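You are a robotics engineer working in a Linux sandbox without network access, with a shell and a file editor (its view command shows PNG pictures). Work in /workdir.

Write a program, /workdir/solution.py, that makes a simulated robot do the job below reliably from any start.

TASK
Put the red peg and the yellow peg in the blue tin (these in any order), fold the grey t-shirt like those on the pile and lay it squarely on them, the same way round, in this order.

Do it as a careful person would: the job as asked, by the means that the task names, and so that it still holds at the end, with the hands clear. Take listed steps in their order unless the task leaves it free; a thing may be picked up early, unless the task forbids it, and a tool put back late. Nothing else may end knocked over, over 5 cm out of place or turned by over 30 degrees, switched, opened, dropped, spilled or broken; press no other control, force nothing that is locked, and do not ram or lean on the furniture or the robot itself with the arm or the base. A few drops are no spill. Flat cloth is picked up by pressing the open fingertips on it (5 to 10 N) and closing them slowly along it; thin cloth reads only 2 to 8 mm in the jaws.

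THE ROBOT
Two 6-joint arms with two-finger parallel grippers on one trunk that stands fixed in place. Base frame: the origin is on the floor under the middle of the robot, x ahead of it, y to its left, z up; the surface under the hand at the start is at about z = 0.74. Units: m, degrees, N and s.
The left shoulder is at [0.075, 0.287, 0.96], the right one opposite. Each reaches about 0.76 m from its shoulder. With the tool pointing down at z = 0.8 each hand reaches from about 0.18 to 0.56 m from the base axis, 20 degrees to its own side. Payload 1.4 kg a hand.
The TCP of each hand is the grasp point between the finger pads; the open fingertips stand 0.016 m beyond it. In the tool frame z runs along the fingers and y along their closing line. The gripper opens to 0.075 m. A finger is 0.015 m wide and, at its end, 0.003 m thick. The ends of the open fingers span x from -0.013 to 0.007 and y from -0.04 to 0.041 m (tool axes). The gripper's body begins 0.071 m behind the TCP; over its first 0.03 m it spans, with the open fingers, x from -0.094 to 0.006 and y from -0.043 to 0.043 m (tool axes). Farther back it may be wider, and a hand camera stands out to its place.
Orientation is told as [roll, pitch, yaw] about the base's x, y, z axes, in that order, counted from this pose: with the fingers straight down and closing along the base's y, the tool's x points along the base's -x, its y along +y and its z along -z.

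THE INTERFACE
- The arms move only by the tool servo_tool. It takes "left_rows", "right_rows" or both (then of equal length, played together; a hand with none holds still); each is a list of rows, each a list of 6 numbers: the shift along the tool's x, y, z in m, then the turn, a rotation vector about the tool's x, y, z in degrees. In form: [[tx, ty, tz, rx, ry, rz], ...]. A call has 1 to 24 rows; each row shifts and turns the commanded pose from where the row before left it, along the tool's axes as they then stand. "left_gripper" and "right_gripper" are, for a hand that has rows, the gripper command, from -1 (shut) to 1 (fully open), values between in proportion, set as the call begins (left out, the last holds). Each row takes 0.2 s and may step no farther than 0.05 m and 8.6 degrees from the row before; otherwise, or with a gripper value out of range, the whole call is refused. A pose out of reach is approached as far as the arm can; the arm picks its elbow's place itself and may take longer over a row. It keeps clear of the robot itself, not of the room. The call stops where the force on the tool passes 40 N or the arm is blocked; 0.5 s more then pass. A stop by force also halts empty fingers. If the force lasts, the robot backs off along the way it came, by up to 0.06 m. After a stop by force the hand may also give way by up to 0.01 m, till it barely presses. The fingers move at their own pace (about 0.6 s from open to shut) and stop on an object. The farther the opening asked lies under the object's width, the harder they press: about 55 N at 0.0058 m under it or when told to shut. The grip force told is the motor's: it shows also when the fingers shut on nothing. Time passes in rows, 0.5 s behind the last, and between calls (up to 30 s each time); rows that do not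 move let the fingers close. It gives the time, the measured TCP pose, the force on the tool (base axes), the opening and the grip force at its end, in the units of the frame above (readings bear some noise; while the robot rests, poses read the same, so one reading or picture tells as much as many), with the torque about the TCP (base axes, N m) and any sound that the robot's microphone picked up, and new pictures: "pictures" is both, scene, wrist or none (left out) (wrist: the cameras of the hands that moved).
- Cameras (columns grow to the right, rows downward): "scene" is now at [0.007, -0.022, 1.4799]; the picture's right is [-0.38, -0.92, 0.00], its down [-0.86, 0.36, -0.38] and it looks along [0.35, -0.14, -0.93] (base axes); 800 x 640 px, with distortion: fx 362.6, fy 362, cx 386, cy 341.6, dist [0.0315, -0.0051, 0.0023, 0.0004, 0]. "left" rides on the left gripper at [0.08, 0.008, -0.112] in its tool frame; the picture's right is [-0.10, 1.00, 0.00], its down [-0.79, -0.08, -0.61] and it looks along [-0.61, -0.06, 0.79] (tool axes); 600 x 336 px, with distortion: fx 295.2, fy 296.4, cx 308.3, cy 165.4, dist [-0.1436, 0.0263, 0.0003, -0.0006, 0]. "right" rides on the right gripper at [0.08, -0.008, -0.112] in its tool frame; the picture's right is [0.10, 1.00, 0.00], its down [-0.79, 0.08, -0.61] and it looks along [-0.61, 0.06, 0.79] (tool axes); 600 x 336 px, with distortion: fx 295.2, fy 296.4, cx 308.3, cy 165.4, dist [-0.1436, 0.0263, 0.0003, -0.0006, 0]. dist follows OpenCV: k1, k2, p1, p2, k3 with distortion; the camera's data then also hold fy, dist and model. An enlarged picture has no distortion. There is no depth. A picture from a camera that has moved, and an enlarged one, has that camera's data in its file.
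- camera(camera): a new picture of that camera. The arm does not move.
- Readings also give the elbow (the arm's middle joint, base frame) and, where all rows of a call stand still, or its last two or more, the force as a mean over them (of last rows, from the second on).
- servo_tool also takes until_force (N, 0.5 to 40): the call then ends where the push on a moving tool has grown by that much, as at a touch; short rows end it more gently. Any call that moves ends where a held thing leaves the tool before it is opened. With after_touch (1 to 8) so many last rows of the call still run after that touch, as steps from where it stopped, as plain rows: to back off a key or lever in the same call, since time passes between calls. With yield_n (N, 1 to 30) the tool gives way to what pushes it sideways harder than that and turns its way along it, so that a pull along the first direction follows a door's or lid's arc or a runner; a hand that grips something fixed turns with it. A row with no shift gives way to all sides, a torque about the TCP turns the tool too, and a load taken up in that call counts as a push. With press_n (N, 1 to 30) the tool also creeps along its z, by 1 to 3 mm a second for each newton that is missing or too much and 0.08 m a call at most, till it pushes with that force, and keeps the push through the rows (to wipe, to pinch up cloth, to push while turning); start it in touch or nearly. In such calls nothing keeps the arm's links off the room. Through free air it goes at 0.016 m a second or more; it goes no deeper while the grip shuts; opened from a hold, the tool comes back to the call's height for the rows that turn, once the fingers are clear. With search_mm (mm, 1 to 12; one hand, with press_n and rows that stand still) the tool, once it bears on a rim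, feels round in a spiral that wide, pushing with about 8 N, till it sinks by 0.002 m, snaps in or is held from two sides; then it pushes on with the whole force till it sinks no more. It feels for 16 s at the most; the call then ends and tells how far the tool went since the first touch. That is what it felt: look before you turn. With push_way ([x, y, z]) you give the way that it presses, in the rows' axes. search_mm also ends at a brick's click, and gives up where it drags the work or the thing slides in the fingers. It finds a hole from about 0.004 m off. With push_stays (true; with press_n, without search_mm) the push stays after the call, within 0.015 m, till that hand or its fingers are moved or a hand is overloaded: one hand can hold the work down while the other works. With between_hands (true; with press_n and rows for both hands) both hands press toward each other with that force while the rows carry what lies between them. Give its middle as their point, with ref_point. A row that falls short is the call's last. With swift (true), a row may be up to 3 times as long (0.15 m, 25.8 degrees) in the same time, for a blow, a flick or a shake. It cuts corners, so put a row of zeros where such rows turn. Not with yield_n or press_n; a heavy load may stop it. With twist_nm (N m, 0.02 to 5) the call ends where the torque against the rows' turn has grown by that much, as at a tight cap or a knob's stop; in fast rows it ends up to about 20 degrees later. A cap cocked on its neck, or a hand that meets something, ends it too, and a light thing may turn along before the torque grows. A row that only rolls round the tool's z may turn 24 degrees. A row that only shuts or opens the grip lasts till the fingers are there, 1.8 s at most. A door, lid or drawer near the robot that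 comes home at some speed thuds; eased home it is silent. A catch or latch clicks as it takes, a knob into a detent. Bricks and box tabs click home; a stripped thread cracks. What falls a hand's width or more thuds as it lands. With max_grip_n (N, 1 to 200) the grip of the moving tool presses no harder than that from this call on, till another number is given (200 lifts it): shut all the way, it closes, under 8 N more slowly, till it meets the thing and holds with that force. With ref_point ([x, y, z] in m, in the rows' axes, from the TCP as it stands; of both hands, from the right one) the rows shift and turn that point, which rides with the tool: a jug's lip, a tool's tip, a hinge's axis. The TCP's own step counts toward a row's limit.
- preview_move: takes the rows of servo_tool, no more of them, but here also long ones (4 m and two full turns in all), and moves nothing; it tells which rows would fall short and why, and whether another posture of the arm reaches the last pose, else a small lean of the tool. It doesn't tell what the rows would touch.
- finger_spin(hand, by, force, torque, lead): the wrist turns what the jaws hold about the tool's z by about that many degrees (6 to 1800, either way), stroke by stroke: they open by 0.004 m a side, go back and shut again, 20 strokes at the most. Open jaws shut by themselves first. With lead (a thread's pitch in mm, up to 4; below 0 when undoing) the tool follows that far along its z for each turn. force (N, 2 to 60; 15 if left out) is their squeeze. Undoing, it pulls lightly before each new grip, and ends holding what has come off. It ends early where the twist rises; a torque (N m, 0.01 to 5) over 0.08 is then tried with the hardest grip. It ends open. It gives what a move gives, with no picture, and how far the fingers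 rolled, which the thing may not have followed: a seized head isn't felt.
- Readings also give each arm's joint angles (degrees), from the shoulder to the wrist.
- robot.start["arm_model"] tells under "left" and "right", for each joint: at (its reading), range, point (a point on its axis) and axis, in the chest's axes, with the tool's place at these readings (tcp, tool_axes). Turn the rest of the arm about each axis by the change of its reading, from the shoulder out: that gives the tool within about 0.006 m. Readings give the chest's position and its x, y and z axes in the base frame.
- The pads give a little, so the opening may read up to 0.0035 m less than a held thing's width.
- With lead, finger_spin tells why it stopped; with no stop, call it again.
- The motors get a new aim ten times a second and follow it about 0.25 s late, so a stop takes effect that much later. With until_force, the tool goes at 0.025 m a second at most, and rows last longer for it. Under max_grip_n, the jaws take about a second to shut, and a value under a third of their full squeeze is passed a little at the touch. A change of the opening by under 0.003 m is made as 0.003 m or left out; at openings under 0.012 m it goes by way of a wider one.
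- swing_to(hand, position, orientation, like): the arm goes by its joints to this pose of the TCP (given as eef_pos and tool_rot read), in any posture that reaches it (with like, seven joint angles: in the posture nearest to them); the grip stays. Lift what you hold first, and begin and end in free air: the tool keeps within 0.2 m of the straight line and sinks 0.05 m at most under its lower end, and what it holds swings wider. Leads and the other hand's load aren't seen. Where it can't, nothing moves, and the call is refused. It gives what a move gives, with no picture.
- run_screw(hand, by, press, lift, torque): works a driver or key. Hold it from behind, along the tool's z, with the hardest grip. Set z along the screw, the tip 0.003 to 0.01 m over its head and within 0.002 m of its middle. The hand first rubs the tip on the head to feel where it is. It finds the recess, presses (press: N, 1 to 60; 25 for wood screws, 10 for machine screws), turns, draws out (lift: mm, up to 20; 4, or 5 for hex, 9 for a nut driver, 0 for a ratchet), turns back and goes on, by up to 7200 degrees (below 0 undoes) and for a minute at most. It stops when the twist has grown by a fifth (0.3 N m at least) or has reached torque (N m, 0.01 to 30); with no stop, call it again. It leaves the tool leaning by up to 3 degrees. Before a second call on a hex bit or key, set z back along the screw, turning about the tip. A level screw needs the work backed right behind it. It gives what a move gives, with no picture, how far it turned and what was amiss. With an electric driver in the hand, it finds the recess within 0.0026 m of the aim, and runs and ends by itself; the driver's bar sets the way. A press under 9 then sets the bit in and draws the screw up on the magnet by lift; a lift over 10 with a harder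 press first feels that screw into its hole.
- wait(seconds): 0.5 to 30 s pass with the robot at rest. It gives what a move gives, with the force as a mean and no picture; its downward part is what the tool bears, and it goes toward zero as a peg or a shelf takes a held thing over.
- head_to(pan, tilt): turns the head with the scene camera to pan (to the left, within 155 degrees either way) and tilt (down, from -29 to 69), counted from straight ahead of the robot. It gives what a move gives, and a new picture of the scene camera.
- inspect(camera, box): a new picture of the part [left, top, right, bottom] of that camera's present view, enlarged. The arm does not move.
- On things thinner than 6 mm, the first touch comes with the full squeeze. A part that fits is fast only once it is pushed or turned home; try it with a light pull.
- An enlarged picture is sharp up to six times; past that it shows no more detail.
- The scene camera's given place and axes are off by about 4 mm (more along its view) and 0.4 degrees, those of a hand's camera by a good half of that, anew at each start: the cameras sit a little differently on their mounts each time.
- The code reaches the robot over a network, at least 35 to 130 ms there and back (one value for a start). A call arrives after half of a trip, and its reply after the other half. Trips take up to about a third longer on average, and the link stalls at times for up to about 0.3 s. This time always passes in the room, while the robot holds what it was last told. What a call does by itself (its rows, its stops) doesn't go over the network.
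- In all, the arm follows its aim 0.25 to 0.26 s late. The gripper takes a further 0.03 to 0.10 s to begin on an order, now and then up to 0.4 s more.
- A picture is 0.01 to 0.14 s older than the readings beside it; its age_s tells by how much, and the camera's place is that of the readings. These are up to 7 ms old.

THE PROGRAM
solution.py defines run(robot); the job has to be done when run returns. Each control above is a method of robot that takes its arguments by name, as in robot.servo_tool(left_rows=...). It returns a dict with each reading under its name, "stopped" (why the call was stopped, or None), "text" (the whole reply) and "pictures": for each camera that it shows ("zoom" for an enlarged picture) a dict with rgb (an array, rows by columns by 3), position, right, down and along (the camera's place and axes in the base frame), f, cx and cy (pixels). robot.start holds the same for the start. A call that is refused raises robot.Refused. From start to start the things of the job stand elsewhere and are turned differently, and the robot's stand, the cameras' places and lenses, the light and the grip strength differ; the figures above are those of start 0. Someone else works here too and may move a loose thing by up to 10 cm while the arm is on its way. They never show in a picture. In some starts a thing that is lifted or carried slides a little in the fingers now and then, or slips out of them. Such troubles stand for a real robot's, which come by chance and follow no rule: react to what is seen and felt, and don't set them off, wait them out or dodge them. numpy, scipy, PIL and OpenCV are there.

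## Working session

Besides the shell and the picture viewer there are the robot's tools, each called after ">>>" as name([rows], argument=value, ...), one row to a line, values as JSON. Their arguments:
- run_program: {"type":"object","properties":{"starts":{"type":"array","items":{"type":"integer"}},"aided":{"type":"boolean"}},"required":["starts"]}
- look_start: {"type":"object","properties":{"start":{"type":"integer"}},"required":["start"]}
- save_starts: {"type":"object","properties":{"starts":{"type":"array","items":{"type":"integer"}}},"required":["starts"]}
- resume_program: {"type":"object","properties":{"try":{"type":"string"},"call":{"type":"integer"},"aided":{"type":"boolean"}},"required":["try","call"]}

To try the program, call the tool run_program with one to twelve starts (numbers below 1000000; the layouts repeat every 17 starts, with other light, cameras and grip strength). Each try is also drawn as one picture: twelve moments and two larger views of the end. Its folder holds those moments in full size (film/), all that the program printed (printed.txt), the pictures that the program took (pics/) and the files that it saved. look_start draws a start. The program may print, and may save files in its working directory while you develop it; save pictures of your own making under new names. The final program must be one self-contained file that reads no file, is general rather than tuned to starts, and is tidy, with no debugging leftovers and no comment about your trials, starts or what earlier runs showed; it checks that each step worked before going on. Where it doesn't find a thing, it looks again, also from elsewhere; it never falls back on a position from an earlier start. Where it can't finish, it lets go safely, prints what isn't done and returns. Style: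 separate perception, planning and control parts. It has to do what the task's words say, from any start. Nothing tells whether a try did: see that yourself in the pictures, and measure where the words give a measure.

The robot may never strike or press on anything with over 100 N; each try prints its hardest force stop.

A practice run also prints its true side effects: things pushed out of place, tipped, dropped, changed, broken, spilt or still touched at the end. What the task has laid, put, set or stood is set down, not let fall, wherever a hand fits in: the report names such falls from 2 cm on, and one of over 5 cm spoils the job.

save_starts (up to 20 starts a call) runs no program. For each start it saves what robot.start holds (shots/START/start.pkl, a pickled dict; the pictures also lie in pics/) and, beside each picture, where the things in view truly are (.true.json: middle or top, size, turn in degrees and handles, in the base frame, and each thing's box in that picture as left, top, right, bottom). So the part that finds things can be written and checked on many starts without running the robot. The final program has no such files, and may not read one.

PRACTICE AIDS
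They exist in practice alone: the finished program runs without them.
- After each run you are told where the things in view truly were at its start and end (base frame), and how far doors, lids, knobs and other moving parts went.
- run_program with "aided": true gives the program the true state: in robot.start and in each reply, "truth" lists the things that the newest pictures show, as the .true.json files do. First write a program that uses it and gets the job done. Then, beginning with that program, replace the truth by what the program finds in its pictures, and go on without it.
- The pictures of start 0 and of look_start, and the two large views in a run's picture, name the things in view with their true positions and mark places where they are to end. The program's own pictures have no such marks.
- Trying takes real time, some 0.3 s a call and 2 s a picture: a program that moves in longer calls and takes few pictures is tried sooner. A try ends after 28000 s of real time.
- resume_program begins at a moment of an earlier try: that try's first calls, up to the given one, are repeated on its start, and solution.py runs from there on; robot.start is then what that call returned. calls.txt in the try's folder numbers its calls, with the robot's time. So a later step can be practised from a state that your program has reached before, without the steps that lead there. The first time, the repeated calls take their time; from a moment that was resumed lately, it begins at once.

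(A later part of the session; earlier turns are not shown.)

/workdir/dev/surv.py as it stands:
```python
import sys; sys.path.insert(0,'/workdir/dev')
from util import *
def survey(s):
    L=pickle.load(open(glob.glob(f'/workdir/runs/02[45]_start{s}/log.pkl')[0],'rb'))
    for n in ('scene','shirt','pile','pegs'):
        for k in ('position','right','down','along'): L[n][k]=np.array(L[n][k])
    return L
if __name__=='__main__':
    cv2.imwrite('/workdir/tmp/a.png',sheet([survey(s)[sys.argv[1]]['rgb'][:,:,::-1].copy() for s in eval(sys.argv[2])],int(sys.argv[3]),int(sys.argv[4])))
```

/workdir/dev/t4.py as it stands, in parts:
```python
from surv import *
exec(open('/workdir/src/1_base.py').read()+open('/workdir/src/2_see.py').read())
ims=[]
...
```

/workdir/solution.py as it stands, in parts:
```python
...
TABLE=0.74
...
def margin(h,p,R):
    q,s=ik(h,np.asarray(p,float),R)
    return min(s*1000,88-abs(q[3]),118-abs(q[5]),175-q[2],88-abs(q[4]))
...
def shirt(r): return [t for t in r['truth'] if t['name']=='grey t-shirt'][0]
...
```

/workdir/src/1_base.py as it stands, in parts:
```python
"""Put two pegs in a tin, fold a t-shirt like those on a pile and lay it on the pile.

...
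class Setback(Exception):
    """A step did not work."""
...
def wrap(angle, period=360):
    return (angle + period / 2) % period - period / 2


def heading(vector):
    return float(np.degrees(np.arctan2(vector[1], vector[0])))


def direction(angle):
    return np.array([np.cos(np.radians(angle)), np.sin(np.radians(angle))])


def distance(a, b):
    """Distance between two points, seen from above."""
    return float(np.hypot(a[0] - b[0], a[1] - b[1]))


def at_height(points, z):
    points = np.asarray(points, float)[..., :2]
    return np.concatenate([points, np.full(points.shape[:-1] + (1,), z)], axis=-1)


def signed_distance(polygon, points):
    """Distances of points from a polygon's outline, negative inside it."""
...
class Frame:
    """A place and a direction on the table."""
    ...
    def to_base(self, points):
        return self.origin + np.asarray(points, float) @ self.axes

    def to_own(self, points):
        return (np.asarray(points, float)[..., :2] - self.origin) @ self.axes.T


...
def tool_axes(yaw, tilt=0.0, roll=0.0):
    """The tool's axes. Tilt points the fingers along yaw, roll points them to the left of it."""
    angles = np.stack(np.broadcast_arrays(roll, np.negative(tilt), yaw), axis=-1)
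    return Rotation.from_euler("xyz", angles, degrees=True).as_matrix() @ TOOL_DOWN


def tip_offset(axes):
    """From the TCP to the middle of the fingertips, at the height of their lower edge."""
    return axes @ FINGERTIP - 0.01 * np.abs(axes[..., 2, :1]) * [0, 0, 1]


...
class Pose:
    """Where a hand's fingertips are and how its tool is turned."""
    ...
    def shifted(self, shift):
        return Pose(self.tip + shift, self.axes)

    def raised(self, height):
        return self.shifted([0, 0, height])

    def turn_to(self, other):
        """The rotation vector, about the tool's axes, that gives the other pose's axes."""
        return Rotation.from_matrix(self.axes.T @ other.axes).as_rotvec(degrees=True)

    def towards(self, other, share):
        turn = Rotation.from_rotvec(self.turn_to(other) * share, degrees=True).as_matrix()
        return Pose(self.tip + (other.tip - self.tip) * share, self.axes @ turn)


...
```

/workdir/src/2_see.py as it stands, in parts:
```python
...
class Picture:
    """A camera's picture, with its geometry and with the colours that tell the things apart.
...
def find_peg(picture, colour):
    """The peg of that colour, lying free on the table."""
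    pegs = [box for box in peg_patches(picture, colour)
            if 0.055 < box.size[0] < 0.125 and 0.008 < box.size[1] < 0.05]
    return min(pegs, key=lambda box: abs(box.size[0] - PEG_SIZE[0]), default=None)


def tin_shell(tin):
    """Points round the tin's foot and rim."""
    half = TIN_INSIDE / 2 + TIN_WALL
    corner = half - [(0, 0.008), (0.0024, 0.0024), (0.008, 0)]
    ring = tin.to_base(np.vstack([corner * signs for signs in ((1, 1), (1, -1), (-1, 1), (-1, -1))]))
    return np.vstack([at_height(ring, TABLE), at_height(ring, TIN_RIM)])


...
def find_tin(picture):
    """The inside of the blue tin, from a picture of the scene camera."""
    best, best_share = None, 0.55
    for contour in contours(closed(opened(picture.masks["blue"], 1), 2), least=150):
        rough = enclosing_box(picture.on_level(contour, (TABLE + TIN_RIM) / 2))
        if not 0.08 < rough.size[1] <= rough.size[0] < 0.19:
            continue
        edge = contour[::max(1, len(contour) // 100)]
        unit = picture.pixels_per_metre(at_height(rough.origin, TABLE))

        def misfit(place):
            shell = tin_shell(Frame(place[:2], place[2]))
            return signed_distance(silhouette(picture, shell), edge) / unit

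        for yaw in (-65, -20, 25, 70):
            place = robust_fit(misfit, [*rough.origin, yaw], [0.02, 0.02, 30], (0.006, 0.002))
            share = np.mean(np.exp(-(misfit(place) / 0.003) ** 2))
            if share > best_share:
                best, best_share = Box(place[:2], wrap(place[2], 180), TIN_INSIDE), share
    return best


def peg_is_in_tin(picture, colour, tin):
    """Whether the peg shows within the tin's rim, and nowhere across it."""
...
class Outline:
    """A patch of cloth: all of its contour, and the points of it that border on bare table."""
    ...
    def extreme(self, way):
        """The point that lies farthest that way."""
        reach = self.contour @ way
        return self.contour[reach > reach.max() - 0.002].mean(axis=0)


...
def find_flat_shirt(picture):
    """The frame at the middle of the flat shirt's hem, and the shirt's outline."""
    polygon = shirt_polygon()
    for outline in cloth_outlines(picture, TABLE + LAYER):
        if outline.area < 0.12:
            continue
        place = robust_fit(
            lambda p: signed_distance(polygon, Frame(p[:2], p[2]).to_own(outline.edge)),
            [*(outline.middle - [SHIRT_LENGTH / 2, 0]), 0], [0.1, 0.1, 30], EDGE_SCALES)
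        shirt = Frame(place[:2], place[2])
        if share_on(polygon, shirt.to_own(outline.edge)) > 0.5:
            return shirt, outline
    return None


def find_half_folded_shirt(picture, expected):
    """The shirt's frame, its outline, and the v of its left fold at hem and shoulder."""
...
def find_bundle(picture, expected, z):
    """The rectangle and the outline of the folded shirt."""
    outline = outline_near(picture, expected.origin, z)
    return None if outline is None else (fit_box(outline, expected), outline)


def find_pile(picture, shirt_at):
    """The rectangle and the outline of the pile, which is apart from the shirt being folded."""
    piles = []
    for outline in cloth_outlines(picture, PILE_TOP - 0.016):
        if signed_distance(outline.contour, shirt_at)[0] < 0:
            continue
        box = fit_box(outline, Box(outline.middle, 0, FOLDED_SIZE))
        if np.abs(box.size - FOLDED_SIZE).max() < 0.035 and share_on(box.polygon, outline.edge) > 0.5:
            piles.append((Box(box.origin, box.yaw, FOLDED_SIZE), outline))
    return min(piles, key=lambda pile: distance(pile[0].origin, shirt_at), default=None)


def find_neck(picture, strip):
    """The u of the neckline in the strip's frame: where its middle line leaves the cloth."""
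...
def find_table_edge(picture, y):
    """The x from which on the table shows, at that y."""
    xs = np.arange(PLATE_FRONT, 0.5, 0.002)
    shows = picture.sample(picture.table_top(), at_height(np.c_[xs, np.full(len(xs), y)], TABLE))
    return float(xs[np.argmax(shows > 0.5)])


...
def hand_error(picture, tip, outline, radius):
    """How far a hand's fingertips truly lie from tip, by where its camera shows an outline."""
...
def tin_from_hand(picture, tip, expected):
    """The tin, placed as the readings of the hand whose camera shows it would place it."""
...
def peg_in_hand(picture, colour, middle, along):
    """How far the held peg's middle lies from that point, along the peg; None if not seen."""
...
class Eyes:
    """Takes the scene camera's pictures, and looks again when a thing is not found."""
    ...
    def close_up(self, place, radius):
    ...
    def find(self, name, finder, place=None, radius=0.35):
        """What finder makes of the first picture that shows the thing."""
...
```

```bash
cd /workdir/src && python - <<'E'
s=open('2_see.py').read()
s=s.replace("PILE_TOP - 0.016):","PILE_TOP - 0.008):")
s=s.replace('''            piles.append((Box(box.origin, box.yaw, FOLDED_SIZE), outline))''','''            middle = box.to_base([(FOLDED_SIZE[0] - box.size[0]) / 3, 0])   # its collar end slopes away
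            piles.append((Box(middle, box.yaw, FOLDED_SIZE), outline))''')
open('2_see.py','w').write(s)
E
cat > 3_plan.py <<'E'
# ======================================================================================
# Planning
# ======================================================================================

UPPER_ARM, FOREARM, ELBOW_OFFSET = 0.264, 0.2522, 13.8
WRIST_LINK, WRIST_TO_TCP = 0.074, np.array([0.044, 0, 0.1663])
HAND_CAMERA = np.array([0.08, 0, -0.112])
HAND_CORNERS = np.array([(x, y, z) for x in (-0.094, 0.006) for y in (-0.043, 0.043)
                         for z in (-0.071, -0.1)])
TRAVEL_HEIGHT = 0.85
GOOD_MARGIN = 10


def azimuth(hand, point):
    return heading(np.asarray(point)[:2] - SHOULDER[hand][:2])


def sag(hand, tip):
    """How far a stretched arm hangs below its readings."""
    return np.array([0, 0, -0.03 * max(0.0, distance(tip, SHOULDER[hand]) - 0.3)])


def grid(*ranges):
    return [values.ravel() for values in np.meshgrid(*ranges, indexing="ij")]


def reach_margin(hand, tcp, axes):
    """The least of the mm left to the arm's full stretch and the degrees left to a joint's stop."""
    wrist = tcp - axes @ WRIST_TO_TCP - SHOULDER[hand]
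    radius = np.linalg.norm(wrist[..., :2], axis=-1)
    outward = at_height(wrist[..., :2] / radius[..., None], 0)
    fingers, back = axes[..., 2], -axes[..., 0]
    pitch = np.arctan2(-(fingers * outward).sum(-1), -fingers[..., 2])
    sideways = np.arcsin(np.clip(np.cross(outward, fingers)[..., 2], -1, 1))
    ahead = np.cos(pitch)[..., None] * outward - np.sin(pitch)[..., None] * [0, 0, 1]
    roll = np.arctan2((back * np.cross(ahead, fingers)).sum(-1), (back * ahead).sum(-1))
    out, up = radius + WRIST_LINK * np.sin(pitch) - 0.02, wrist[..., 2] + WRIST_LINK * np.cos(pitch)
    span = np.hypot(out, up)

    def angle_between(a, b, opposite):
        return np.arccos(np.clip((a * a + b * b - opposite ** 2) / (2 * a * b), -1, 1))

    shoulder = np.degrees(np.arctan2(out, up) - angle_between(UPPER_ARM, span, FOREARM))
    elbow = 180 - np.degrees(angle_between(UPPER_ARM, FOREARM, span)) + ELBOW_OFFSET
    bend = 180 + np.degrees(pitch) - shoulder - elbow
    return np.min([1000 * (UPPER_ARM + FOREARM - span), 175 - elbow, 88 - np.abs(bend),
                   88 - np.abs(np.degrees(sideways)), 118 - np.abs(np.degrees(roll))], axis=0)


def clearance(tcp, axes):
    """How far the hand's body and camera keep from the table and from the robot's plate."""
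    parts = np.vstack([HAND_CAMERA, HAND_CORNERS])
    radii = np.r_[0.035, np.full(len(HAND_CORNERS), 0.015)]
    points = tcp[..., None, :] + np.einsum("...ij,kj->...ki", axes, parts)
    beyond_plate = np.max([points[..., 0] - PLATE_FRONT, points[..., 2] - PLATE_TOP,
                           np.abs(points[..., 1]) - PLATE_HALF_WIDTH], axis=0)
    return (np.minimum(beyond_plate, points[..., 2] - TABLE) - radii).min(axis=-1)


def shortfall(hand, tcp, axes, margin=GOOD_MARGIN):
    """By how much poses miss being well within reach and clear of the plate; zero if they don't."""
    return (np.maximum(0, margin - reach_margin(hand, tcp, axes))
            + 1000 * np.maximum(0, -clearance(tcp, axes)))


def hand_pose(hand, tip, yaw, tilt, roll=0.0, level=False):
    """The workable pose with the fingertips at tip that is nearest to these angles.

    With level, the roll is kept, so that both fingertips meet the cloth.
    """
    tip = np.asarray(tip, float)
    turns, tilts, rolls = grid(np.arange(-45, 46, 5), np.arange(-12, 49, 2),
                               [0] if level else np.arange(-32, 33, 4))
    axes = tool_axes(yaw + turns, tilt + tilts, roll + rolls)
    cost = ((turns / 12) ** 2 + (tilts / 12) ** 2 + (rolls / 10) ** 2
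            + shortfall(hand, tip - tip_offset(axes), axes))
    return Pose(tip, axes[np.argmin(cost)])


def within_reach(hand, pose):
    """The pose, drawn towards the shoulder as far as needed."""
    inward = -0.004 * at_height(direction(azimuth(hand, pose.tip)), 0)
    while distance(pose.tip, SHOULDER[hand]) > 0.3 and reach_margin(hand, pose.tcp, pose.axes) < 4:
        pose = pose.shifted(inward)
    return pose


def route(hand, start, goal, height=TRAVEL_HEIGHT, steps=8):
    """A way up to a free height, round the shoulder and down to the goal."""
    def polar(pose):
        bearing = azimuth(hand, pose.tip)
        yaw, tilt, roll = pose.angles
        return np.array([bearing, distance(pose.tip, SHOULDER[hand]), max(pose.tip[2], height),
                         wrap(yaw - bearing), tilt, roll])

    poses = []
    for bearing, radius, z, yaw, tilt, roll in np.linspace(polar(start), polar(goal), steps + 1):
        tip = at_height(SHOULDER[hand][:2] + radius * direction(bearing), z)
        poses.append(within_reach(hand, Pose(tip, tool_axes(bearing + yaw, tilt, roll))))
    return poses + [goal]


# Where the arms hide nothing from the scene camera.
PARKED = {"left": Pose(np.array([0.25, 0.42, 0.985]), tool_axes(20, 10)),
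          "right": Pose(np.array([0.07, -0.57, 0.965]), tool_axes(-88, 10))}


# ---------------------------------------------------------------------------- pegs

@dataclass(frozen=True)
class HeldPeg:
    """A peg's middle and its axes (along, across, up), in the tool frame."""
    middle: np.ndarray
    axes: np.ndarray

    @staticmethod
    def taken(peg, pose):
        yaw = pose.angles[0]
        along = direction(yaw + wrap(peg.yaw - yaw, 180))
        lengthwise = at_height(direction(yaw), 0)
        reach = (peg.origin - pose.tcp[:2]) @ along
        middle = reach * lengthwise + [0, 0, TABLE + PEG_SIZE[2] / 2 - pose.tcp[2]]
        axes = np.array([lengthwise, np.cross([0, 0, 1], lengthwise), [0, 0, 1]])
        return HeldPeg(middle @ pose.axes, axes @ pose.axes)

    @property
    def corners(self):
        signs = np.transpose(grid((-1, 1), (-1, 1), (-1, 1)))
        return self.middle + (signs * PEG_SIZE / 2) @ self.axes

    def slid(self, by):
        return HeldPeg(self.middle + by * self.axes[0], self.axes)


def plan_peg_grasp(hand, peg, tin):
    """A grasp across the peg; the farther the tin, the flatter, and the nearer to one end."""
    far = distance(tin.origin, SHOULDER[hand])
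    tilt = np.interp(far, [0.5, 0.6, 0.7], [10, 22, 30])
    from_middle = np.interp(far, [0.6, 0.74], [0, 0.022])
    options = []
    for yaw in (peg.yaw, peg.yaw + 180):
        tilts, rolls = grid(np.arange(0, 41, 2), np.arange(-20, 21, 4))
        axes = tool_axes(yaw, tilts, rolls)
        tcp = at_height(peg.origin - from_middle * direction(yaw), TABLE + 0.02)
        cost = (((tilts - tilt) / 12) ** 2 + (rolls / 5) ** 2
                + (wrap(yaw - azimuth(hand, peg.origin)) / 60) ** 2
                + shortfall(hand, tcp, axes) + shortfall(hand, tcp + [0, 0, 0.04], axes, 2))
        best = axes[np.argmin(cost)]
        middle = at_height(peg.origin - from_middle * direction(yaw), TABLE + PEG_SIZE[2] / 2)
        depth = (PEG_SIZE[2] / 2 - 0.003) / -best[2, 2]
        options.append((cost.min(), Pose(at_height(middle + depth * best[:, 2], TABLE + 0.003), best)))
    return min(options, key=lambda option: option[0])[1]


def plan_peg_release(hand, tin, held, lane):
    """The pose that brings the held peg lowest and clearest into the tin; lane picks its half."""
    turns, tilts, nearer, aside = grid(np.arange(-45, 46, 5), np.arange(8, 65, 2),
                                       np.arange(0, 0.03, 0.004), np.arange(0, 0.017, 0.004))
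    yaws = azimuth(hand, tin.origin) + turns
    axes = tool_axes(yaws, tilts)
    along, across = direction(yaws).T, direction(yaws + 90).T
    spots = tin.origin - nearer[:, None] * along + lane * aside[:, None] * across
    footprint = np.stack([spots + a * PEG_SIZE[0] / 2 * along + b * PEG_SIZE[1] / 2 * across
                          for a in (-1, 1) for b in (-1, 1)], axis=1)
    room = (TIN_INSIDE / 2 - np.abs(tin.to_own(footprint))).min(axis=(1, 2))

    fingers = np.transpose(grid([0.007], [-0.016, 0.016], np.arange(0.016, -0.07, -0.006)))
    tcp = at_height(spots, TIN_FLOOR) - axes @ held.middle
    points = tcp[:, None] + np.einsum("nij,kj->nki", axes, np.vstack([held.corners, fingers]))
    inside = (np.abs(tin.to_own(points)) < TIN_INSIDE / 2 - 0.002).all(axis=-1)
    fall = (np.where(inside, TIN_FLOOR, TIN_RIM) + 0.004 - points[..., 2]).max(axis=1)
    fall += np.maximum(0, -0.008 - clearance(tcp + fall[:, None] * [0, 0, 1], axes))
    tcp[:, 2] += fall
    stretch = np.maximum(0, 6 - reach_margin(hand, tcp, axes))
    best = np.argmax(1000 * (np.minimum(room, 0.013) + 0.25 * aside - 0.15 * fall) - stretch)
    return Pose(tcp[best] + tip_offset(axes[best]), axes[best])


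# ---------------------------------------------------------------------------- folding

# Where the sides are pinched, in the shirt's frame (left side).
SLEEVE_GRIP, HEM_GRIP = np.array([0.37, 0.262]), np.array([0.03, 0.173])
SIDE_OPENING, EDGE_OPENING = 0.04, 0.055
GATHERED = 0.014            # the cloth is held this far inside the middle of a pinch
FOLD_ANGLES = (30, 60, 90, 120, 150, 170)


def plan_work_place(shirt, tin):
    """Where the shirt is to lie for folding: both hands reach both sides, clear of the tin."""
    fold = FOLDED_SIZE[1] / 2
    sleeve_v = SLEEVE_GRIP[1] - GATHERED - 2 * fold
    reached = (("left", (SLEEVE_GRIP[0], -sleeve_v)), ("left", HEM_GRIP * [1, -1]),
               ("right", (SLEEVE_GRIP[0], sleeve_v)))
    nearest = max(PLATE_FRONT + 0.065, shirt.origin[0] - 0.02)
    options = []
    for x, y in zip(*grid(nearest + np.arange(0, 0.021, 0.005), np.arange(-0.2, 0.1, 0.005))):
        place = Frame(np.array([x, y]), 0.0)
        cost = sum(max(0, distance(place.to_base(point), SHOULDER[hand]) - 0.58) ** 2
                   for hand, point in reached)
        pull = place.origin - shirt.origin
        cost += 3 * max(0, 2.2 * pull[0] - pull[1]) ** 2     # a pull at the side must go sideways
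        if tin is not None:
            corners = place.to_own(tin_shell(tin))
            strip = Box(np.array([SHIRT_LENGTH / 2 - 0.01, -0.2]), 0, np.array([SHIRT_LENGTH - 0.02, 0.4 + 2 * fold]))
            cost += 100 * max(0, 0.025 - signed_distance(strip.polygon, corners).min()) ** 2
        options.append((cost, place))
    return min(options, key=lambda option: option[0])[1]


def hanging_loss(height, tautness=0.12):
    """How much nearer than its length a dragged cloth's edge is when it is held that high."""
    length = np.sqrt(height ** 2 + 2 * tautness * height)
    return length - tautness * np.arcsinh(length / tautness)


def flap_arc(shirt, grip, fold_v, angles):
    """The points through which a pinched spot of the shirt passes over the fold line."""
    side = np.sign(fold_v)
    radius = abs(grip[1]) - GATHERED - abs(fold_v)
    return [at_height(shirt.to_base([grip[0], fold_v + side * radius * direction(angle)[0]]),
                      TABLE + 0.006 + 0.87 * radius * direction(angle)[1]) for angle in angles]


def hand_path(hand, tips, first, last):
    """Poses through tips, with the hand's angles going over from first to last."""
    angles = np.linspace(first, last, len(tips) + 1)[1:]
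    return [hand_pose(hand, tip, *wanted) for tip, wanted in zip(tips, angles)]


def plan_left_fold(shirt, place, pinches):
    """Lift the left side, drag the shirt to its place by it, and fold it in."""
    fold = FOLDED_SIZE[1] / 2
    jobs = {"left": (SLEEVE_GRIP, 0.115, (-15, 28, 0), (-30, 40, 0)),
            "right": (HEM_GRIP, 0.04, (5, -5, 35), (5, -5, 45))}
    paths = {}
    for hand, (grip, height, dragging, laying) in jobs.items():
        held = grip - [0, GATHERED + hanging_loss(height)]
        start, end = shirt.to_base(held + [0, GATHERED]), place.to_base(held)
        drag = at_height(np.linspace(start, end, 3), TABLE + height)
        arc = flap_arc(place, grip, fold, FOLD_ANGLES[2:])
        paths[hand] = (hand_path(hand, drag, pinches[hand].angles, dragging)
                       + hand_path(hand, arc, dragging, laying))
    return paths


def plan_right_fold(shirt, left_fold, pinches):
    """Fold the right side in, so that the strip is as wide as the shirts of the pile."""
    jobs = {"right": (SLEEVE_GRIP, (30, 40, 0)), "left": (HEM_GRIP, (-10, 5, -35))}
    paths = {}
    for hand, (grip, laying) in jobs.items():
        left = np.interp(grip[0], [0, NECK], left_fold)
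        fold = np.clip(left - FOLDED_SIZE[1], -0.125, -0.095)
        arc = flap_arc(shirt, grip, fold, FOLD_ANGLES)
        paths[hand] = hand_path(hand, arc, pinches[hand].angles, laying)
    return paths


def edge_pinch(hand, point, outward, tilt, inside=0.012):
    """A pinch over a thick edge: one finger on the table outside it and one on the cloth."""
    bearing = azimuth(hand, point)
    yaw = bearing + wrap(heading(outward) + 90 - bearing, 180)
    outer_finger = np.sign(direction(yaw + 90) @ outward)
    tip = at_height(point - inside * outward, TABLE + 0.008)
    return hand_pose(hand, tip, yaw, tilt, -7 * outer_finger, level=True)


def plan_both_hands(frame, profile, half_span, angles):
    """Paths side by side along a frame's u; profile and the left hand's angles go by waypoint."""
    return {hand: [hand_pose(hand, at_height(frame.to_base([u, side * half_span]), z),
                             side * yaw + frame.yaw, tilt, side * roll)
                   for (u, z), (yaw, tilt, roll) in zip(profile, angles)]
            for hand, side in SIDE.items()}


E
cat > 4_act.py <<'E'
# ======================================================================================
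# Control
# ======================================================================================

class Arms:
    """Moves the hands. Poses are true ones: the readings' known error is allowed for."""

    MOST_ROWS = 24

    def __init__(self, robot):
        self.robot, self.reply = robot, robot.start
        self.error = {hand: np.zeros(3) for hand in SIDE}

    def reading(self, hand):
        roll, pitch, yaw = self.reply[hand + "_tool_rot"]
        axes = tool_axes(yaw, -pitch, roll)
        return Pose(np.array(self.reply[hand + "_eef_pos"]) + tip_offset(axes), axes)

    def pose(self, hand):
        read = self.reading(hand)
        return read.shifted(self.error[hand] + sag(hand, read.tip))

    def opening(self, hand):
        return self.reply[hand + "_grip_width"]

    def holds(self, hand):
        return self.opening(hand) > 0.0008

    def correct(self, hand, shift):
        """Take note that the fingertips truly lie that far from where they are read."""
        read = self.reading(hand)
        self.error[hand] = shift - sag(hand, read.tip)

    def look(self, hand):
        return Picture(self.robot.camera(camera=hand)["pictures"][hand])

    def _play(self, rows, grips, **options):
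        grips = {hand + "_gripper": float(np.clip(2 * width / FULL_OPENING - 1, -1, 1))
                 for hand, width in (grips or {}).items()}
        for first in range(0, len(next(iter(rows.values()))), self.MOST_ROWS):
            part = {hand + "_rows": rows[hand][first:first + self.MOST_ROWS] for hand in rows}
            self.reply = self.robot.servo_tool(**part, **grips, **options)
            if self.reply["stopped"]:
                raise Setback(f"a move was stopped ({self.reply['stopped']})")

    def follow(self, paths, step=0.025, turn=7.0, grips=None, rest=0, **options):
        """Move the hands through their poses together, from where they have truly got to."""
        now = {hand: self.reading(hand) for hand in paths}
        rows = {hand: [] for hand in paths}
        for goals in zip(*paths.values()):
            goals = {hand: goal.shifted(-self.error[hand] - sag(hand, goal.tip))
                     for hand, goal in zip(paths, goals)}
            count = int(np.ceil(max(max(np.linalg.norm(goal.tcp - now[hand].tcp) / step,
                                        np.linalg.norm(now[hand].turn_to(goal)) / turn, 1)
                                    for hand, goal in goals.items())))
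            for hand, goal in goals.items():
                poses = [now[hand].towards(goal, share) for share in np.linspace(0, 1, count + 1)]
                rows[hand] += [np.r_[(b.tcp - a.tcp) @ a.axes, a.turn_to(b)].tolist()
                               for a, b in zip(poses, poses[1:])]
            now = goals
        self._play({hand: rows[hand] + [[0] * 6] * rest for hand in rows}, grips, **options)
        for hand, path in paths.items():
            if np.linalg.norm(self.pose(hand).tip - path[-1].tip) > 0.04:
                raise Setback(f"the {hand} hand did not get where it was sent")

    def go(self, goals, **options):
        self.follow({hand: [goal] for hand, goal in goals.items()}, **options)

    def settle(self, goals):
        """Take out what the soft joints have left of the way to the goals."""
        if any(np.linalg.norm(self.pose(hand).tip - goal.tip) > 0.003 for hand, goal in goals.items()):
            self.go(goals)

    def stay(self, hands, rows=1, grips=None, **options):
        self._play({hand: [[0] * 6] * rows for hand in hands}, grips, **options)

    def travel(self, goals, height=TRAVEL_HEIGHT, step=0.04, grips=None):
        paths = {hand: route(hand, self.pose(hand), goal, height) for hand, goal in goals.items()}
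        self.follow(paths, step=step, turn=8.0, grips=grips)

    def park(self):
        self.error = {hand: np.zeros(3) for hand in SIDE}
        away = {hand: pose for hand, pose in PARKED.items()
                if np.linalg.norm(self.pose(hand).tip - pose.tip) > 0.03}
        if away:
            self.travel(away)

    def pressing(self, hand, force):
        """The options of a call that keeps the hand pressed down."""
        return {"press_n": force, "push_way": (-self.reading(hand).axes[2]).tolist()}

    def touch_down(self, hand, pose, force):
        """Bring the fingertips down on what lies at the pose, till they sink no more."""
        self.go({hand: pose.raised(0.004)}, rest=3, **self.pressing(hand, force))
        for _ in range(4):
            before = self.pose(hand).tip[2]
            self.stay([hand], 2, **self.pressing(hand, force))
            if before - self.pose(hand).tip[2] < 0.003:
                return
        raise Setback(f"the {hand} hand found nothing to press on")

    def pinch(self, hand, pose, opening):
        """Press the open fingertips on cloth and close them along it; tell whether they hold."""
        self.go({hand: pose.raised(0.012)}, grips={hand: opening}, rest=1)
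        self.touch_down(hand, pose, 7)
        self.error[hand][2] += TABLE + 0.003 - self.pose(hand).tip[2]
        for width in (0.03, 0.012):
            if width < opening - 0.015:
                self.stay([hand], grips={hand: width}, **self.pressing(hand, 7))
        self.stay([hand], grips={hand: 0})
        return self.holds(hand)

    def let_go(self, aways, opening=0.028):
        """Open the hands and draw them out of the cloth, each its own way."""
        self.stay(aways, grips={hand: opening for hand in aways})
        paths = {}
        for hand, away in aways.items():
            out = self.pose(hand).shifted(at_height(away, 0.008))
            paths[hand] = [within_reach(hand, out), within_reach(hand, out.raised(0.06))]
        self.follow(paths)

    def push_along(self, hand, path, force=6):
        """Press the open fingertips on a bundle and take it along the path over the table."""
        self.travel({hand: path[0].raised(0.025)}, grips={hand: FULL_OPENING})
        self.touch_down(hand, path[0], force)
        sunk = self.pose(hand).tip[2] - path[0].tip[2]
        self.follow({hand: [pose.raised(sunk) for pose in path[1:]]}, step=0.015, turn=6.0,
                    **self.pressing(hand, force))
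        self.go({hand: within_reach(hand, self.pose(hand).raised(0.06))})


E
cat > 5_job.py <<'E'
# ======================================================================================
# The job
# ======================================================================================

class Job:
    """The steps of the job. Each looks before it acts and checks what came of it."""

    PEG_HAND = "left"

    def __init__(self, robot):
        self.arms, self.eyes = Arms(robot), Eyes(robot)
        self.tin = None         # the inside of the tin
        self.shirt = None       # the frame at the shirt's hem, while its sides are folded
        self.bundle = None      # the shirt's rectangle after that, with u towards the collar
        self.pile = None

    def survey(self, name, finder, place=None, radius=0.35):
        self.arms.park()
        return self.eyes.find(name, finder, place, radius)

    # ------------------------------------------------------------------------ pegs

    def locate_tin(self):
        rough = self.tin or self.survey("blue tin", find_tin)
        self.tin = self.survey("blue tin", find_tin, rough.origin, 0.22)

    def peg_is_stowed(self, colour):
        self.locate_tin()
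        return peg_is_in_tin(self.eyes.close_up(self.tin.origin, 0.15), colour, self.tin)

    def stow_peg(self, colour, lane):
        for _ in range(4):
            if self.peg_is_stowed(colour):
                return
            try:
                self.set_peg_down(colour, self.pick_peg(colour), lane)
            except Setback as setback:
                print(f"{colour} peg: {setback}")
                self.make_safe()
        if not self.peg_is_stowed(colour):
            raise Setback(f"the {colour} peg is not in the tin")

    def pick_peg(self, colour):
        hand, arms = self.PEG_HAND, self.arms
        name = colour + " peg"
        peg = self.survey(name, lambda picture: find_peg(picture, colour),
                          (self.tin.origin + [0.2, 0.1]) / 2, 0.35)
        for _ in range(3):
            grasp = plan_peg_grasp(hand, peg, self.tin)
            arms.travel({hand: grasp.raised(0.045)}, height=TABLE + 0.07, grips={hand: 0.04})
            seen = find_peg(arms.look(hand), colour)
            if seen is None:
                raise Setback("it is not under the hand")
            aside = abs(peg.to_own(seen.origin)[1]) + 0.001 * abs(wrap(seen.yaw - peg.yaw, 180))
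            peg, moved = seen, aside > 0.03 or distance(seen.origin, peg.origin) > 0.03
            if not moved:
                break
        grasp = plan_peg_grasp(hand, peg, self.tin)
        arms.go({hand: grasp.raised(0.02)}, rest=1)
        arms.touch_down(hand, grasp, 3)
        if arms.pose(hand).tip[2] > TABLE + 0.02:
            raise Setback("a finger came down on something")
        arms.error[hand][2] += TABLE - arms.pose(hand).tip[2]
        arms.go({hand: arms.pose(hand).raised(0.004)})
        arms.stay([hand], grips={hand: 0})
        if arms.opening(hand) < 0.005:
            raise Setback("the fingers missed it")
        return HeldPeg.taken(peg, arms.pose(hand))

    def set_peg_down(self, colour, held, lane):
        hand, arms = self.PEG_HAND, self.arms
        tin, height = self.tin, TIN_RIM + 0.025
        for _ in range(3):
            yaw, tilt, _ = plan_peg_release(hand, tin, held, lane).angles
            lookout = hand_pose(hand, at_height(tin.origin - 0.125 * direction(yaw), height),
                                yaw, tilt - 12)
            arms.travel({hand: lookout}, height=height, step=0.03)
            picture, read = arms.look(hand), arms.reading(hand)
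            if arms.opening(hand) < 0.005:
                raise Setback("it slipped out of the fingers")
            slid = peg_in_hand(picture, colour, read.tcp + read.axes @ held.middle, read.axes @ held.axes[0])
            held = held.slid(slid or 0)
            seen = tin_from_hand(picture, read.tip, tin)
            if seen is None:
                raise Setback("the tin is not ahead of the hand")
            tin, moved = seen, distance(seen.origin, tin.origin) > 0.035
            if not moved:
                break
        arms.error[hand][:2] = 0
        release = plan_peg_release(hand, tin, held, lane)
        lowest = (release.tcp + held.corners @ release.axes.T)[:, 2].min()
        above = release.raised(max(0, TIN_RIM + 0.012 - min(lowest, release.tip[2])))
        arms.go({hand: above})
        arms.go({hand: release}, step=0.012)
        arms.settle({hand: release})
        arms.stay([hand], grips={hand: arms.opening(hand) + 0.012})
        arms.go({hand: within_reach(hand, above.shifted(-0.01 * release.axes[:, 2]))})
        arms.travel({hand: lookout.raised(0.06)})

    # ------------------------------------------------------------------------ cloth

    def take_hold(self, pinches, opening, outline, radius):
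        """Pinch the cloth at these poses, after setting each hand right by what its camera shows."""
        arms = self.arms
        arms.travel({hand: within_reach(hand, pose.raised(0.04)) for hand, pose in pinches.items()},
                    grips={hand: opening for hand in pinches})
        for hand in pinches:
            error = hand_error(arms.look(hand), arms.reading(hand).tip, outline, radius)
            if error is not None:
                arms.correct(hand, error)
        for hand, pose in pinches.items():
            inward = at_height(direction(heading(outline.middle - pose.tip[:2])), 0)
            if not any(arms.pinch(hand, pose.shifted(deeper * inward), opening)
                       for deeper in (0, 0.005, 0.012)):
                raise Setback(f"the {hand} hand got no hold of the shirt")

    def carry(self, paths, step=0.02):
        self.arms.follow(paths, step=step)
        for hand in paths:
            if not self.arms.holds(hand):
                raise Setback(f"the shirt slipped out of the {hand} hand")

    def lay(self, paths, aways, step=0.02):
        self.carry(paths, step)
        self.arms.settle({hand: path[-1] for hand, path in paths.items()})
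        self.arms.let_go(aways)

    def side_pinches(self, side, hands, angles):
        """The pinches at the sleeve and at the hem of one side of the shirt."""
        return {hand: hand_pose(hand, at_height(self.shirt.to_base(grip * [1, side]), TABLE),
                                *wanted, level=True)
                for hand, grip, wanted in zip(hands, (SLEEVE_GRIP, HEM_GRIP), angles)}

    def fold_left_side(self):
        rough, _ = self.survey("flat shirt", find_flat_shirt)
        self.shirt, outline = self.survey("flat shirt", find_flat_shirt,
                                          rough.to_base([SHIRT_LENGTH / 2, 0]), 0.4)
        place = plan_work_place(self.shirt, self.tin)
        pinches = self.side_pinches(1, ("left", "right"), ((-18, 20), (0, -25)))
        self.take_hold(pinches, SIDE_OPENING, outline, 0.4)
        paths = plan_left_fold(self.shirt, place, pinches)
        self.shirt = place
        self.lay(paths, {hand: place.axes[1] * -0.02 for hand in SIDE})

    def fold_right_side(self):
        self.shirt, outline, left_fold = self.survey(
            "half-folded shirt", lambda picture: find_half_folded_shirt(picture, self.shirt),
            self.shirt.to_base([SHIRT_LENGTH / 2, -0.05]), 0.38)
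        pinches = self.side_pinches(-1, ("right", "left"), ((15, 22), (-45, 20)))
        self.take_hold(pinches, SIDE_OPENING, outline, 0.4)
        middle = self.shirt.to_base([NECK / 2, left_fold.mean() - FOLDED_SIZE[1] / 2])
        self.bundle = Box(middle, self.shirt.yaw, np.array([NECK, FOLDED_SIZE[1]]))
        self.lay(plan_right_fold(self.shirt, left_fold, pinches),
                 {hand: self.shirt.axes[1] * 0.02 for hand in SIDE})

    def locate_bundle(self, z=TABLE + 3 * LAYER):
        self.bundle, outline = self.survey(
            "folded shirt", lambda picture: find_bundle(picture, self.bundle, z),
            self.bundle.origin, self.bundle.size[0] / 2 + 0.16)
        return outline

    def fold_hem_up(self):
        outline = self.locate_bundle(TABLE + 2 * LAYER)
        strip = self.bundle
        hem, half_span = -strip.size[0] / 2, strip.size[1] / 2 - 0.03
        pinches = {hand: edge_pinch(hand, strip.to_base([hem, side * half_span]), -strip.axes[0], 25, 0.008)
                   for hand, side in SIDE.items()}
        self.take_hold(pinches, 0.045, outline, 0.35)
        height = 0.27
        self.carry(plan_both_hands(strip, [(hem + 0.01, TABLE + h) for h in (0.05, 0.16, height)],
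                                   half_span, [(-85, 25, 0)] * 3), step=0.025)
        expected = hem + 0.01 + NECK - hanging_loss(height, 0.06)
        neck = find_neck(self.eyes.close_up(strip.to_base([expected, 0]), 0.2), strip)
        if neck is None or abs(neck - expected) > 0.06:
            neck = expected
        end = neck + SHIRT_LENGTH - NECK - 0.03
        reach = FOLDED_SIZE[0] - 0.025
        profile = [(end - reach * (1 + direction(angle)[0]), TABLE + 0.015 + 0.9 * reach * direction(angle)[1])
                   for angle in (90, 115, 140, 160, 176)]
        self.bundle = Box(strip.to_base([neck + SHIRT_LENGTH - NECK - FOLDED_SIZE[0] / 2, 0]),
                          strip.yaw, FOLDED_SIZE)
        self.lay(plan_both_hands(strip, profile, half_span, np.linspace((-85, 25, 0), (-65, 27, 0), 5)),
                 {hand: strip.axes[0] * 0.02 for hand in SIDE}, step=0.025)

    def turn_round(self):
        """Turn the bundle on the table till its fold is the far edge."""
        self.locate_bundle()
        for _ in range(3):
            bundle = self.bundle
            hand = min(SIDE, key=lambda hand: distance(bundle.origin, SHOULDER[hand]))
            turn = wrap(180 - bundle.yaw)
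            if abs(turn) < 15:
                return
            if abs(turn) > 150:
                turn = -SIDE[hand] * ((-SIDE[hand] * turn) % 360)
            goal = np.array([0.42, -0.07 if hand == "right" else 0.02])
            stroke = turn + np.sign(turn) * min(12, 0.3 * abs(turn))
            first = azimuth(hand, (bundle.origin + goal) / 2) - stroke / 2
            path = [Pose(at_height(bundle.origin + min(1, 2 * share) * (goal - bundle.origin), TABLE + 0.015),
                         tool_axes(first + share * stroke)) for share in np.linspace(0, 1, 9)]
            self.arms.push_along(hand, path)
            self.bundle = Box(goal, 180.0, bundle.size)
            self.locate_bundle()
        raise Setback("the folded shirt did not turn round")

    def turn_over(self):
        """Lift the bundle by the corners of its fold and lay it down towards the robot, face up."""
        outline = self.locate_bundle()
        bundle = self.bundle
        pinches = {}
        for hand, side in SIDE.items():
            outward = direction(bundle.yaw + 180 + 45 * side)
            pinches[hand] = edge_pinch(hand, outline.extreme(outward), outward, 15)
        self.take_hold(pinches, EDGE_OPENING, outline, 0.2)
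        half_span = distance(*(self.arms.pose(hand).tip for hand in SIDE)) / 2
        lane = Frame(np.array([0, np.clip(bundle.origin[1], -0.12, -0.04)]), 0.0)
        edge = max(PLATE_FRONT + 0.1, find_table_edge(self.eyes.overview, lane.origin[1]) + 0.04)
        start = bundle.origin[0] + bundle.size[0] / 2
        up = [(start - 0.01, 0.06), (start, 0.17), (edge + 0.31, 0.3)]
        down = [(edge + 0.29, 0.275), (edge + 0.22, 0.195), (edge + 0.14, 0.12), (edge + 0.06, 0.05), (edge, 0.025)]
        for profile, last in ((up, False), (down, True)):
            paths = plan_both_hands(lane, [(x, TABLE + h) for x, h in profile], half_span,
                                    [(-42, 18, 0)] * len(profile))
            if last:
                self.bundle = Box(lane.to_base([edge - 0.015 + bundle.size[0] / 2, 0]), 0.0, bundle.size)
                self.lay(paths, {hand: 0.017 * direction(135 * side) for hand, side in SIDE.items()})
            else:
                self.carry(paths, step=0.025)

    def locate_pile(self):
        def finder(picture):
            return find_pile(picture, self.bundle.origin)
        rough = self.pile or self.survey("pile", finder, self.bundle.origin - [0, 0.25], 0.5)[0]
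        self.pile, outline = self.survey("pile", finder, rough.origin, 0.28)
        return outline

    def bring_beside_pile(self):
        """Slide the bundle to where its diagonal is in line with the pile's."""
        hand = "right"
        self.locate_pile()
        goal = self.pile.to_base(FOLDED_SIZE + 0.01)
        for _ in range(3):
            self.locate_bundle()
            bundle = self.bundle
            turn = wrap(self.pile.yaw - bundle.yaw)
            if distance(bundle.origin, goal) < 0.035 and abs(turn) < 12:
                return
            yaw, tilt, _ = hand_pose(hand, at_height(goal, TABLE + 0.04), azimuth(hand, goal), 10, level=True).angles
            own = self.pile.to_own(bundle.origin)
            corner = self.pile.to_base([max(own[0], FOLDED_SIZE[0]), max(own[1], FOLDED_SIZE[1] + 0.02)])
            stops = [bundle.origin, (corner + (bundle.origin + goal) / 2) / 2,
                     goal + 0.012 * direction(heading(goal - bundle.origin))]
            path = [hand_pose(hand, at_height(stop, TABLE + 0.015), yaw - turn * (1 - share), tilt, level=True)
                    for stop, share in zip(stops, (0, 0.5, 1))]
            self.arms.push_along(hand, path, force=5)
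            self.bundle = Box(goal, self.pile.yaw, bundle.size)

    def draw_onto_pile(self):
        """Draw the bundle onto the pile along their common diagonal, by its near corner."""
        hand, pile = "right", self.pile
        outline = self.locate_bundle()
        bundle = self.bundle
        outward = direction(heading(bundle.corner((-1, -1)) - bundle.origin))
        pinch = edge_pinch(hand, outline.extreme(outward), outward, 10)
        self.take_hold({hand: pinch}, EDGE_OPENING, outline, 0.2)
        pull = direction(heading(pile.to_base(-bundle.size) - pile.origin))
        end = pile.to_base(-bundle.size / 2) - 0.022 * pull
        start = pinch.tip[:2] + 0.025 * pull
        tips = at_height(np.linspace(start, end, 4), PILE_TOP + 0.022)
        path = hand_path(hand, tips, pinch.angles, (heading(pull) + 90, 25, 8))
        self.bundle = Box(pile.origin, pile.yaw, bundle.size)
        self.lay({hand: path}, {hand: 0.017 * pull}, step=0.015)

    # ------------------------------------------------------------------------ all of it

    def make_safe(self):
        """Set down what the hands hold, let go of it and park."""
        arms = self.arms
        holding = [hand for hand in SIDE if arms.holds(hand) and arms.opening(hand) < 0.024]
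        try:
            for hand in holding:
                pose = arms.pose(hand)
                arms.go({hand: pose.raised(min(0, TABLE + 0.02 - pose.tip[2]))})
        except Setback:
            pass
        arms.let_go({hand: np.zeros(2) for hand in SIDE}, opening=0.04)
        arms.park()

    def steps(self):
        return (("put the red peg in the tin", lambda: self.stow_peg("red", 1)),
                ("put the yellow peg in the tin", lambda: self.stow_peg("yellow", -1)),
                ("fold the shirt's left side in", self.fold_left_side),
                ("fold its right side in", self.fold_right_side),
                ("fold its hem up", self.fold_hem_up),
                ("turn it round", self.turn_round),
                ("turn it face up", self.turn_over),
                ("bring it beside the pile", self.bring_beside_pile),
                ("lay it on the pile", self.draw_onto_pile))


def run(robot):
    job = Job(robot)
    steps = job.steps()
    for index, (_, step) in enumerate(steps):
        try:
            step()
        except (Setback, robot.Refused) as setback:
            print(f"Stopped: {setback}. Not done: {'; '.join(name for name, _ in steps[index:])}.")
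            job.make_safe()
            return
    job.arms.park()
E
cat > ../dev/hook.py <<'E'


# ---------------------------------------------------------------- DEV HOOK
import pickle, traceback, time as _time
np.set_printoptions(precision=4, suppress=True, linewidth=220)
_LOG = open("log.txt", "w")
def log(*a): print(*a, file=_LOG, flush=True)
def short(v):
    if isinstance(v, Box): return f"Box({v.origin},{v.yaw:.1f},{v.size})"
    if isinstance(v, Frame): return f"Frame({v.origin},{v.yaw:.1f})"
    if isinstance(v, Outline): return f"Outline(area {v.area:.4f})"
    if isinstance(v, Pose): return f"Pose({v.tip},{np.round(v.angles)})"
    if isinstance(v, tuple): return "(" + ", ".join(map(short, v)) + ")"
    return str(v)
def traced(name):
    f = globals()[name]
    def g(*a, **k):
        r = f(*a, **k); log(f"   > {name}: {short(r)}"); return r
    globals()[name] = g
for _n in TRACE.split(): traced(_n)
class Proxy:
    def __init__(s, r): s.r = r; s.start = r.start; s.Refused = r.Refused; s.n = 0; s.truth = None; s.pics = []
    def __getattr__(s, name):
        def call(**k):
            r = getattr(s.r, name)(**k); s.n += 1
            o = f"{s.n:3d} {r.get('clock', 0):6.1f} {name[:5]}"
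            if name == "servo_tool":
                for h in SIDE:
                    if h + "_rows" in k:
                        a = tool_axes(r[h + "_tool_rot"][2], -r[h + "_tool_rot"][1], r[h + "_tool_rot"][0])
                        p = Pose(np.array(r[h + "_eef_pos"]) + tip_offset(a), a)
                        o += f" {h[0]}{len(k[h + '_rows'])} {np.round(p.tip, 3)} {np.round(p.angles)} F{np.round(r[h + '_ft_force'])} w{r[h + '_grip_width'] * 1000:.1f} g{r[h + '_grasp_force']:.0f}"
                if "press_n" in k: o += " P"
            for c in r.get("pictures", {}): o += " pic:" + c
            log(o, r.get("stopped") or "")
            for l in r["text"].split("\n"):
                if l and not l.startswith(("left_", "right_", "clock", "chest", "head", "left joints", "right joints", "stops so", "stopped in")) and name == "servo_tool": log("      !", l[:250])
            if r.get("truth") and ("scene" in r["pictures"] or "zoom" in r["pictures"]):
                t = [(t["name"], t.get("own_corners"), t.get("neck"), t.get("top_z")) if t["name"] == "grey t-shirt" else (t["name"], t.get("centre", t.get("top")), t["yaw"], t.get("tilt")) for t in r["truth"] if t["name"] in WATCH]
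                if t != s.truth: log("      T", *t)
                s.truth = t
            return r
        return call
def run(robot):
    robot = Proxy(robot); job = Job(robot)
    SETUP(job)
    for i, (name, step) in enumerate(job.steps()):
        if i not in STEPS: continue
        log(f"== {i} {name}; after call {robot.n}; tin={short(job.tin)} shirt={short(job.shirt)} bundle={short(job.bundle)} pile={short(job.pile)}")
        try: step()
        except (Setback, robot.Refused) as e:
            log("SETBACK", e); print("SETBACK", name, e); break
        except Exception:
            log(traceback.format_exc()); print("CRASH", traceback.format_exc()[-600:]); break
    log(f"== end; after call {robot.n}; tin={short(job.tin)} shirt={short(job.shirt)} bundle={short(job.bundle)} pile={short(job.pile)}")
    job.arms.park(); FINISH(job)
E
cat > ../dev/cfg.py <<'E'
TRACE="find_peg find_tin peg_is_in_tin tin_from_hand peg_in_hand plan_peg_grasp plan_peg_release hand_error find_flat_shirt find_half_folded_shirt find_bundle find_pile find_neck plan_work_place find_table_edge"
WATCH=("red peg","yellow peg","peg tin")
STEPS=(0,1)
def SETUP(job): pass
def FINISH(job): pass
E
cat > ../dev/mk.sh <<'E'
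cd /workdir
if [ "$1" = final ]; then cat src/[1-5]_*.py > solution.py; else cat src/[1-5]_*.py dev/cfg.py dev/hook.py > solution.py; fi
python -m py_compile solution.py
E
sh ../dev/mk.sh
cd ../dev; cat > t5.py <<'E'
from surv import *
import time, lib
exec(''.join(open(f).read() for f in sorted(glob.glob('/workdir/src/[1-5]_*.py'))))
np.set_printoptions(precision=3,suppress=True,linewidth=200)
def m(h,p): return int(reach_margin(h,p.tcp,p.axes)),int(1000*clearance(p.tcp,p.axes))
for s in range(17):
    L=survey(s); T={t['name']:t for t in L['truth']}
    t=T['peg tin']; tin=Box(np.array(t['top'][:2]),t['yaw']+90,TIN_INSIDE); o=f'{s} '
    for c,lane in (('red',1),('yellow',-1)):
        t=T[c+' peg']; peg=Box(np.array(t['centre'][:2]),t['yaw'],PEG_SIZE[:2]); t0=time.time()
        g=plan_peg_grasp('left',peg,tin); held=HeldPeg.taken(peg,g); r=plan_peg_release('left',tin,held,lane)
        mid=r.tcp+r.axes@held.middle
        o+=f"g{np.round(g.angles)}{m('left',g)} r{np.round(r.angles[:2])}{m('left',r)} {np.round(tin.to_own(mid)*1000)} fall {(mid[2]-0.752)*1000:.0f} | "
    assert abs(lib.margin('left',r.tcp,r.axes)-reach_margin('left',r.tcp,r.axes))<0.3
    t=T['grey t-shirt']; sh=Frame(np.array([t['own_corners'][0][0],t['neck'][1]]),0)
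    print(o,sh.origin,plan_work_place(sh,tin).origin,'%.1f'%(time.time()-t0))
E
python t5.py
```

```text
0 g[-112.   20.    0.](42, 63) r[-13.  22.](7, 68) [ 0. 16.] fall 5 | g[-90.  20.   0.](57, 63) r[-13.  22.](7, 68) [ -0. -16.] fall 5 |  [ 0.184 -0.18 ] [ 0.23 -0.02] 0.2
1 g[-35.  18.   0.](46, 33) r[-13.  18.](6, 75) [ 0. 16.] fall 4 | g[-65.  18.  -0.](57, 67) r[-13.  18.](9, 75) [ -0. -16.] fall 4 |  [ 0.234 -0.13 ] [0.23 0.  ] 0.2
2 g[-114.   30.    0.](24, 42) r[-14.  48.](6, 12) [ 1. 16.] fall 15 | g[-73.  30.   0.](62, 42) r[-14.  48.](6, 12) [ -1. -16.] fall 15 |  [ 0.234 -0.13 ] [ 0.23  -0.045] 0.2
3 g[-85.  22.   0.](38, 59) r[-6. 26.](10, 61) [ 0. 16.] fall 7 | g[-92.  22.   0.](46, 59) r[-6. 26.](13, 61) [ -0. -16.] fall 7 |  [ 0.184 -0.08 ] [0.23  0.015] 0.2
4 g[-30.  20.   0.](50, 28) r[-3. 20.](6, 71) [-1. 16.] fall 4 | g[-89.  20.  -0.](56, 63) r[-3. 22.](9, 68) [  1. -16.] fall 5 |  [ 0.184 -0.18 ] [ 0.23  -0.015] 0.2
5 g[-25.   6.   0.](55, 2) r[-8. 12.](7, 84) [ 0. 16.] fall 8 | g[-90.  14.   0.](59, 72) r[-8. 14.](13, 80) [ -0. -16.] fall 4 |  [ 0.184 -0.18 ] [ 0.23 -0.01] 0.2
6 g[-80.  22.  -0.](56, 59) r[12. 26.](9, 61) [ 0. 16.] fall 7 | g[-73.  22.   0.](68, 59) r[12. 30.](9, 54) [ -0. -16.] fall 9 |  [ 0.184 -0.18 ] [ 0.23  -0.025] 0.2
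7 g[-121.   28.    0.](35, 46) r[-24.  40.](8, 31) [-0. 16.] fall 12 | g[-86.  28.  -0.](66, 46) r[-24.  40.](11, 31) [  0. -16.] fall 12 |  [ 0.184 -0.23 ] [ 0.23  -0.115] 0.2
8 g[-99.  30.  -0.](35, 42) r[ 9. 64.](6, -7) [-0.  9.] fall 44 | g[-89.  30.   0.](42, 42) r[-11.  60.](6, -7) [-6. -0.] fall 32 |  [ 0.284 -0.13 ] [0.264 0.   ] 0.2
9 g[-75.  24.  -0.](46, 55) r[-1. 32.](10, 49) [ 0. 16.] fall 9 | g[-84.  24.   0.](60, 55) r[-1. 34.](9, 45) [ -0. -16.] fall 10 |  [ 0.184 -0.18 ] [ 0.23 -0.06] 0.2
10 g[-33.  12.  -0.](46, -3) r[-18.  24.](13, 69) [-0. 16.] fall 12 | g[-95.  20.   0.](53, 63) r[-18.  22.](11, 68) [  0. -16.] fall 5 |  [ 0.184 -0.13 ] [0.23 0.  ] 0.2
11 g[-117.   28.    0.](19, 46) r[16. 44.](8, 22) [ 0. 16.] fall 14 | g[-110.   28.    0.](23, 46) r[16. 50.](10, 9) [ -0. -16.] fall 18 |  [ 0.234 -0.13 ] [ 0.23  -0.005] 0.2
12 g[16. 22. -0.](33, -4) r[-24.  32.](11, 50) [-0. 16.] fall 10 | g[-51.  24.   0.](60, 55) r[-24.  30.](13, 53) [  0. -16.] fall 8 |  [ 0.184 -0.13 ] [0.23 0.  ] 0.2
13 g[-24.  26.   0.](28, -5) r[ 5. 36.](9, 40) [ 0. 16.] fall 10 | g[-78.  26.   0.](65, 51) r[ 5. 38.](7, 36) [ -0. -16.] fall 12 |  [ 0.234 -0.13 ] [0.23 0.  ] 0.2
14 g[-91.  20.   0.](58, 63) r[ 9. 22.](13, 68) [ 0. 16.] fall 5 | g[-59.  20.   0.](69, 63) r[ 9. 24.](9, 65) [ -0. -16.] fall 7 |  [ 0.184 -0.18 ] [ 0.23  -0.005] 0.2
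15 g[-105.   26.    0.](44, 51) r[-3. 36.](7, 40) [ 0. 16.] fall 10 | g[-76.  26.   0.](66, 51) r[-3. 38.](8, 36) [ -0. -16.] fall 12 |  [ 0.234 -0.18 ] [ 0.23 -0.03] 0.2
16 g[-100.   18.    0.](52, 67) r[17. 20.](10, 72) [-0. 16.] fall 5 | g[-94.  18.   0.](54, 67) r[17. 24.](7, 66) [  0. -16.] fall 8 |  [ 0.184 -0.18 ] [ 0.23  -0.025] 0.2
```

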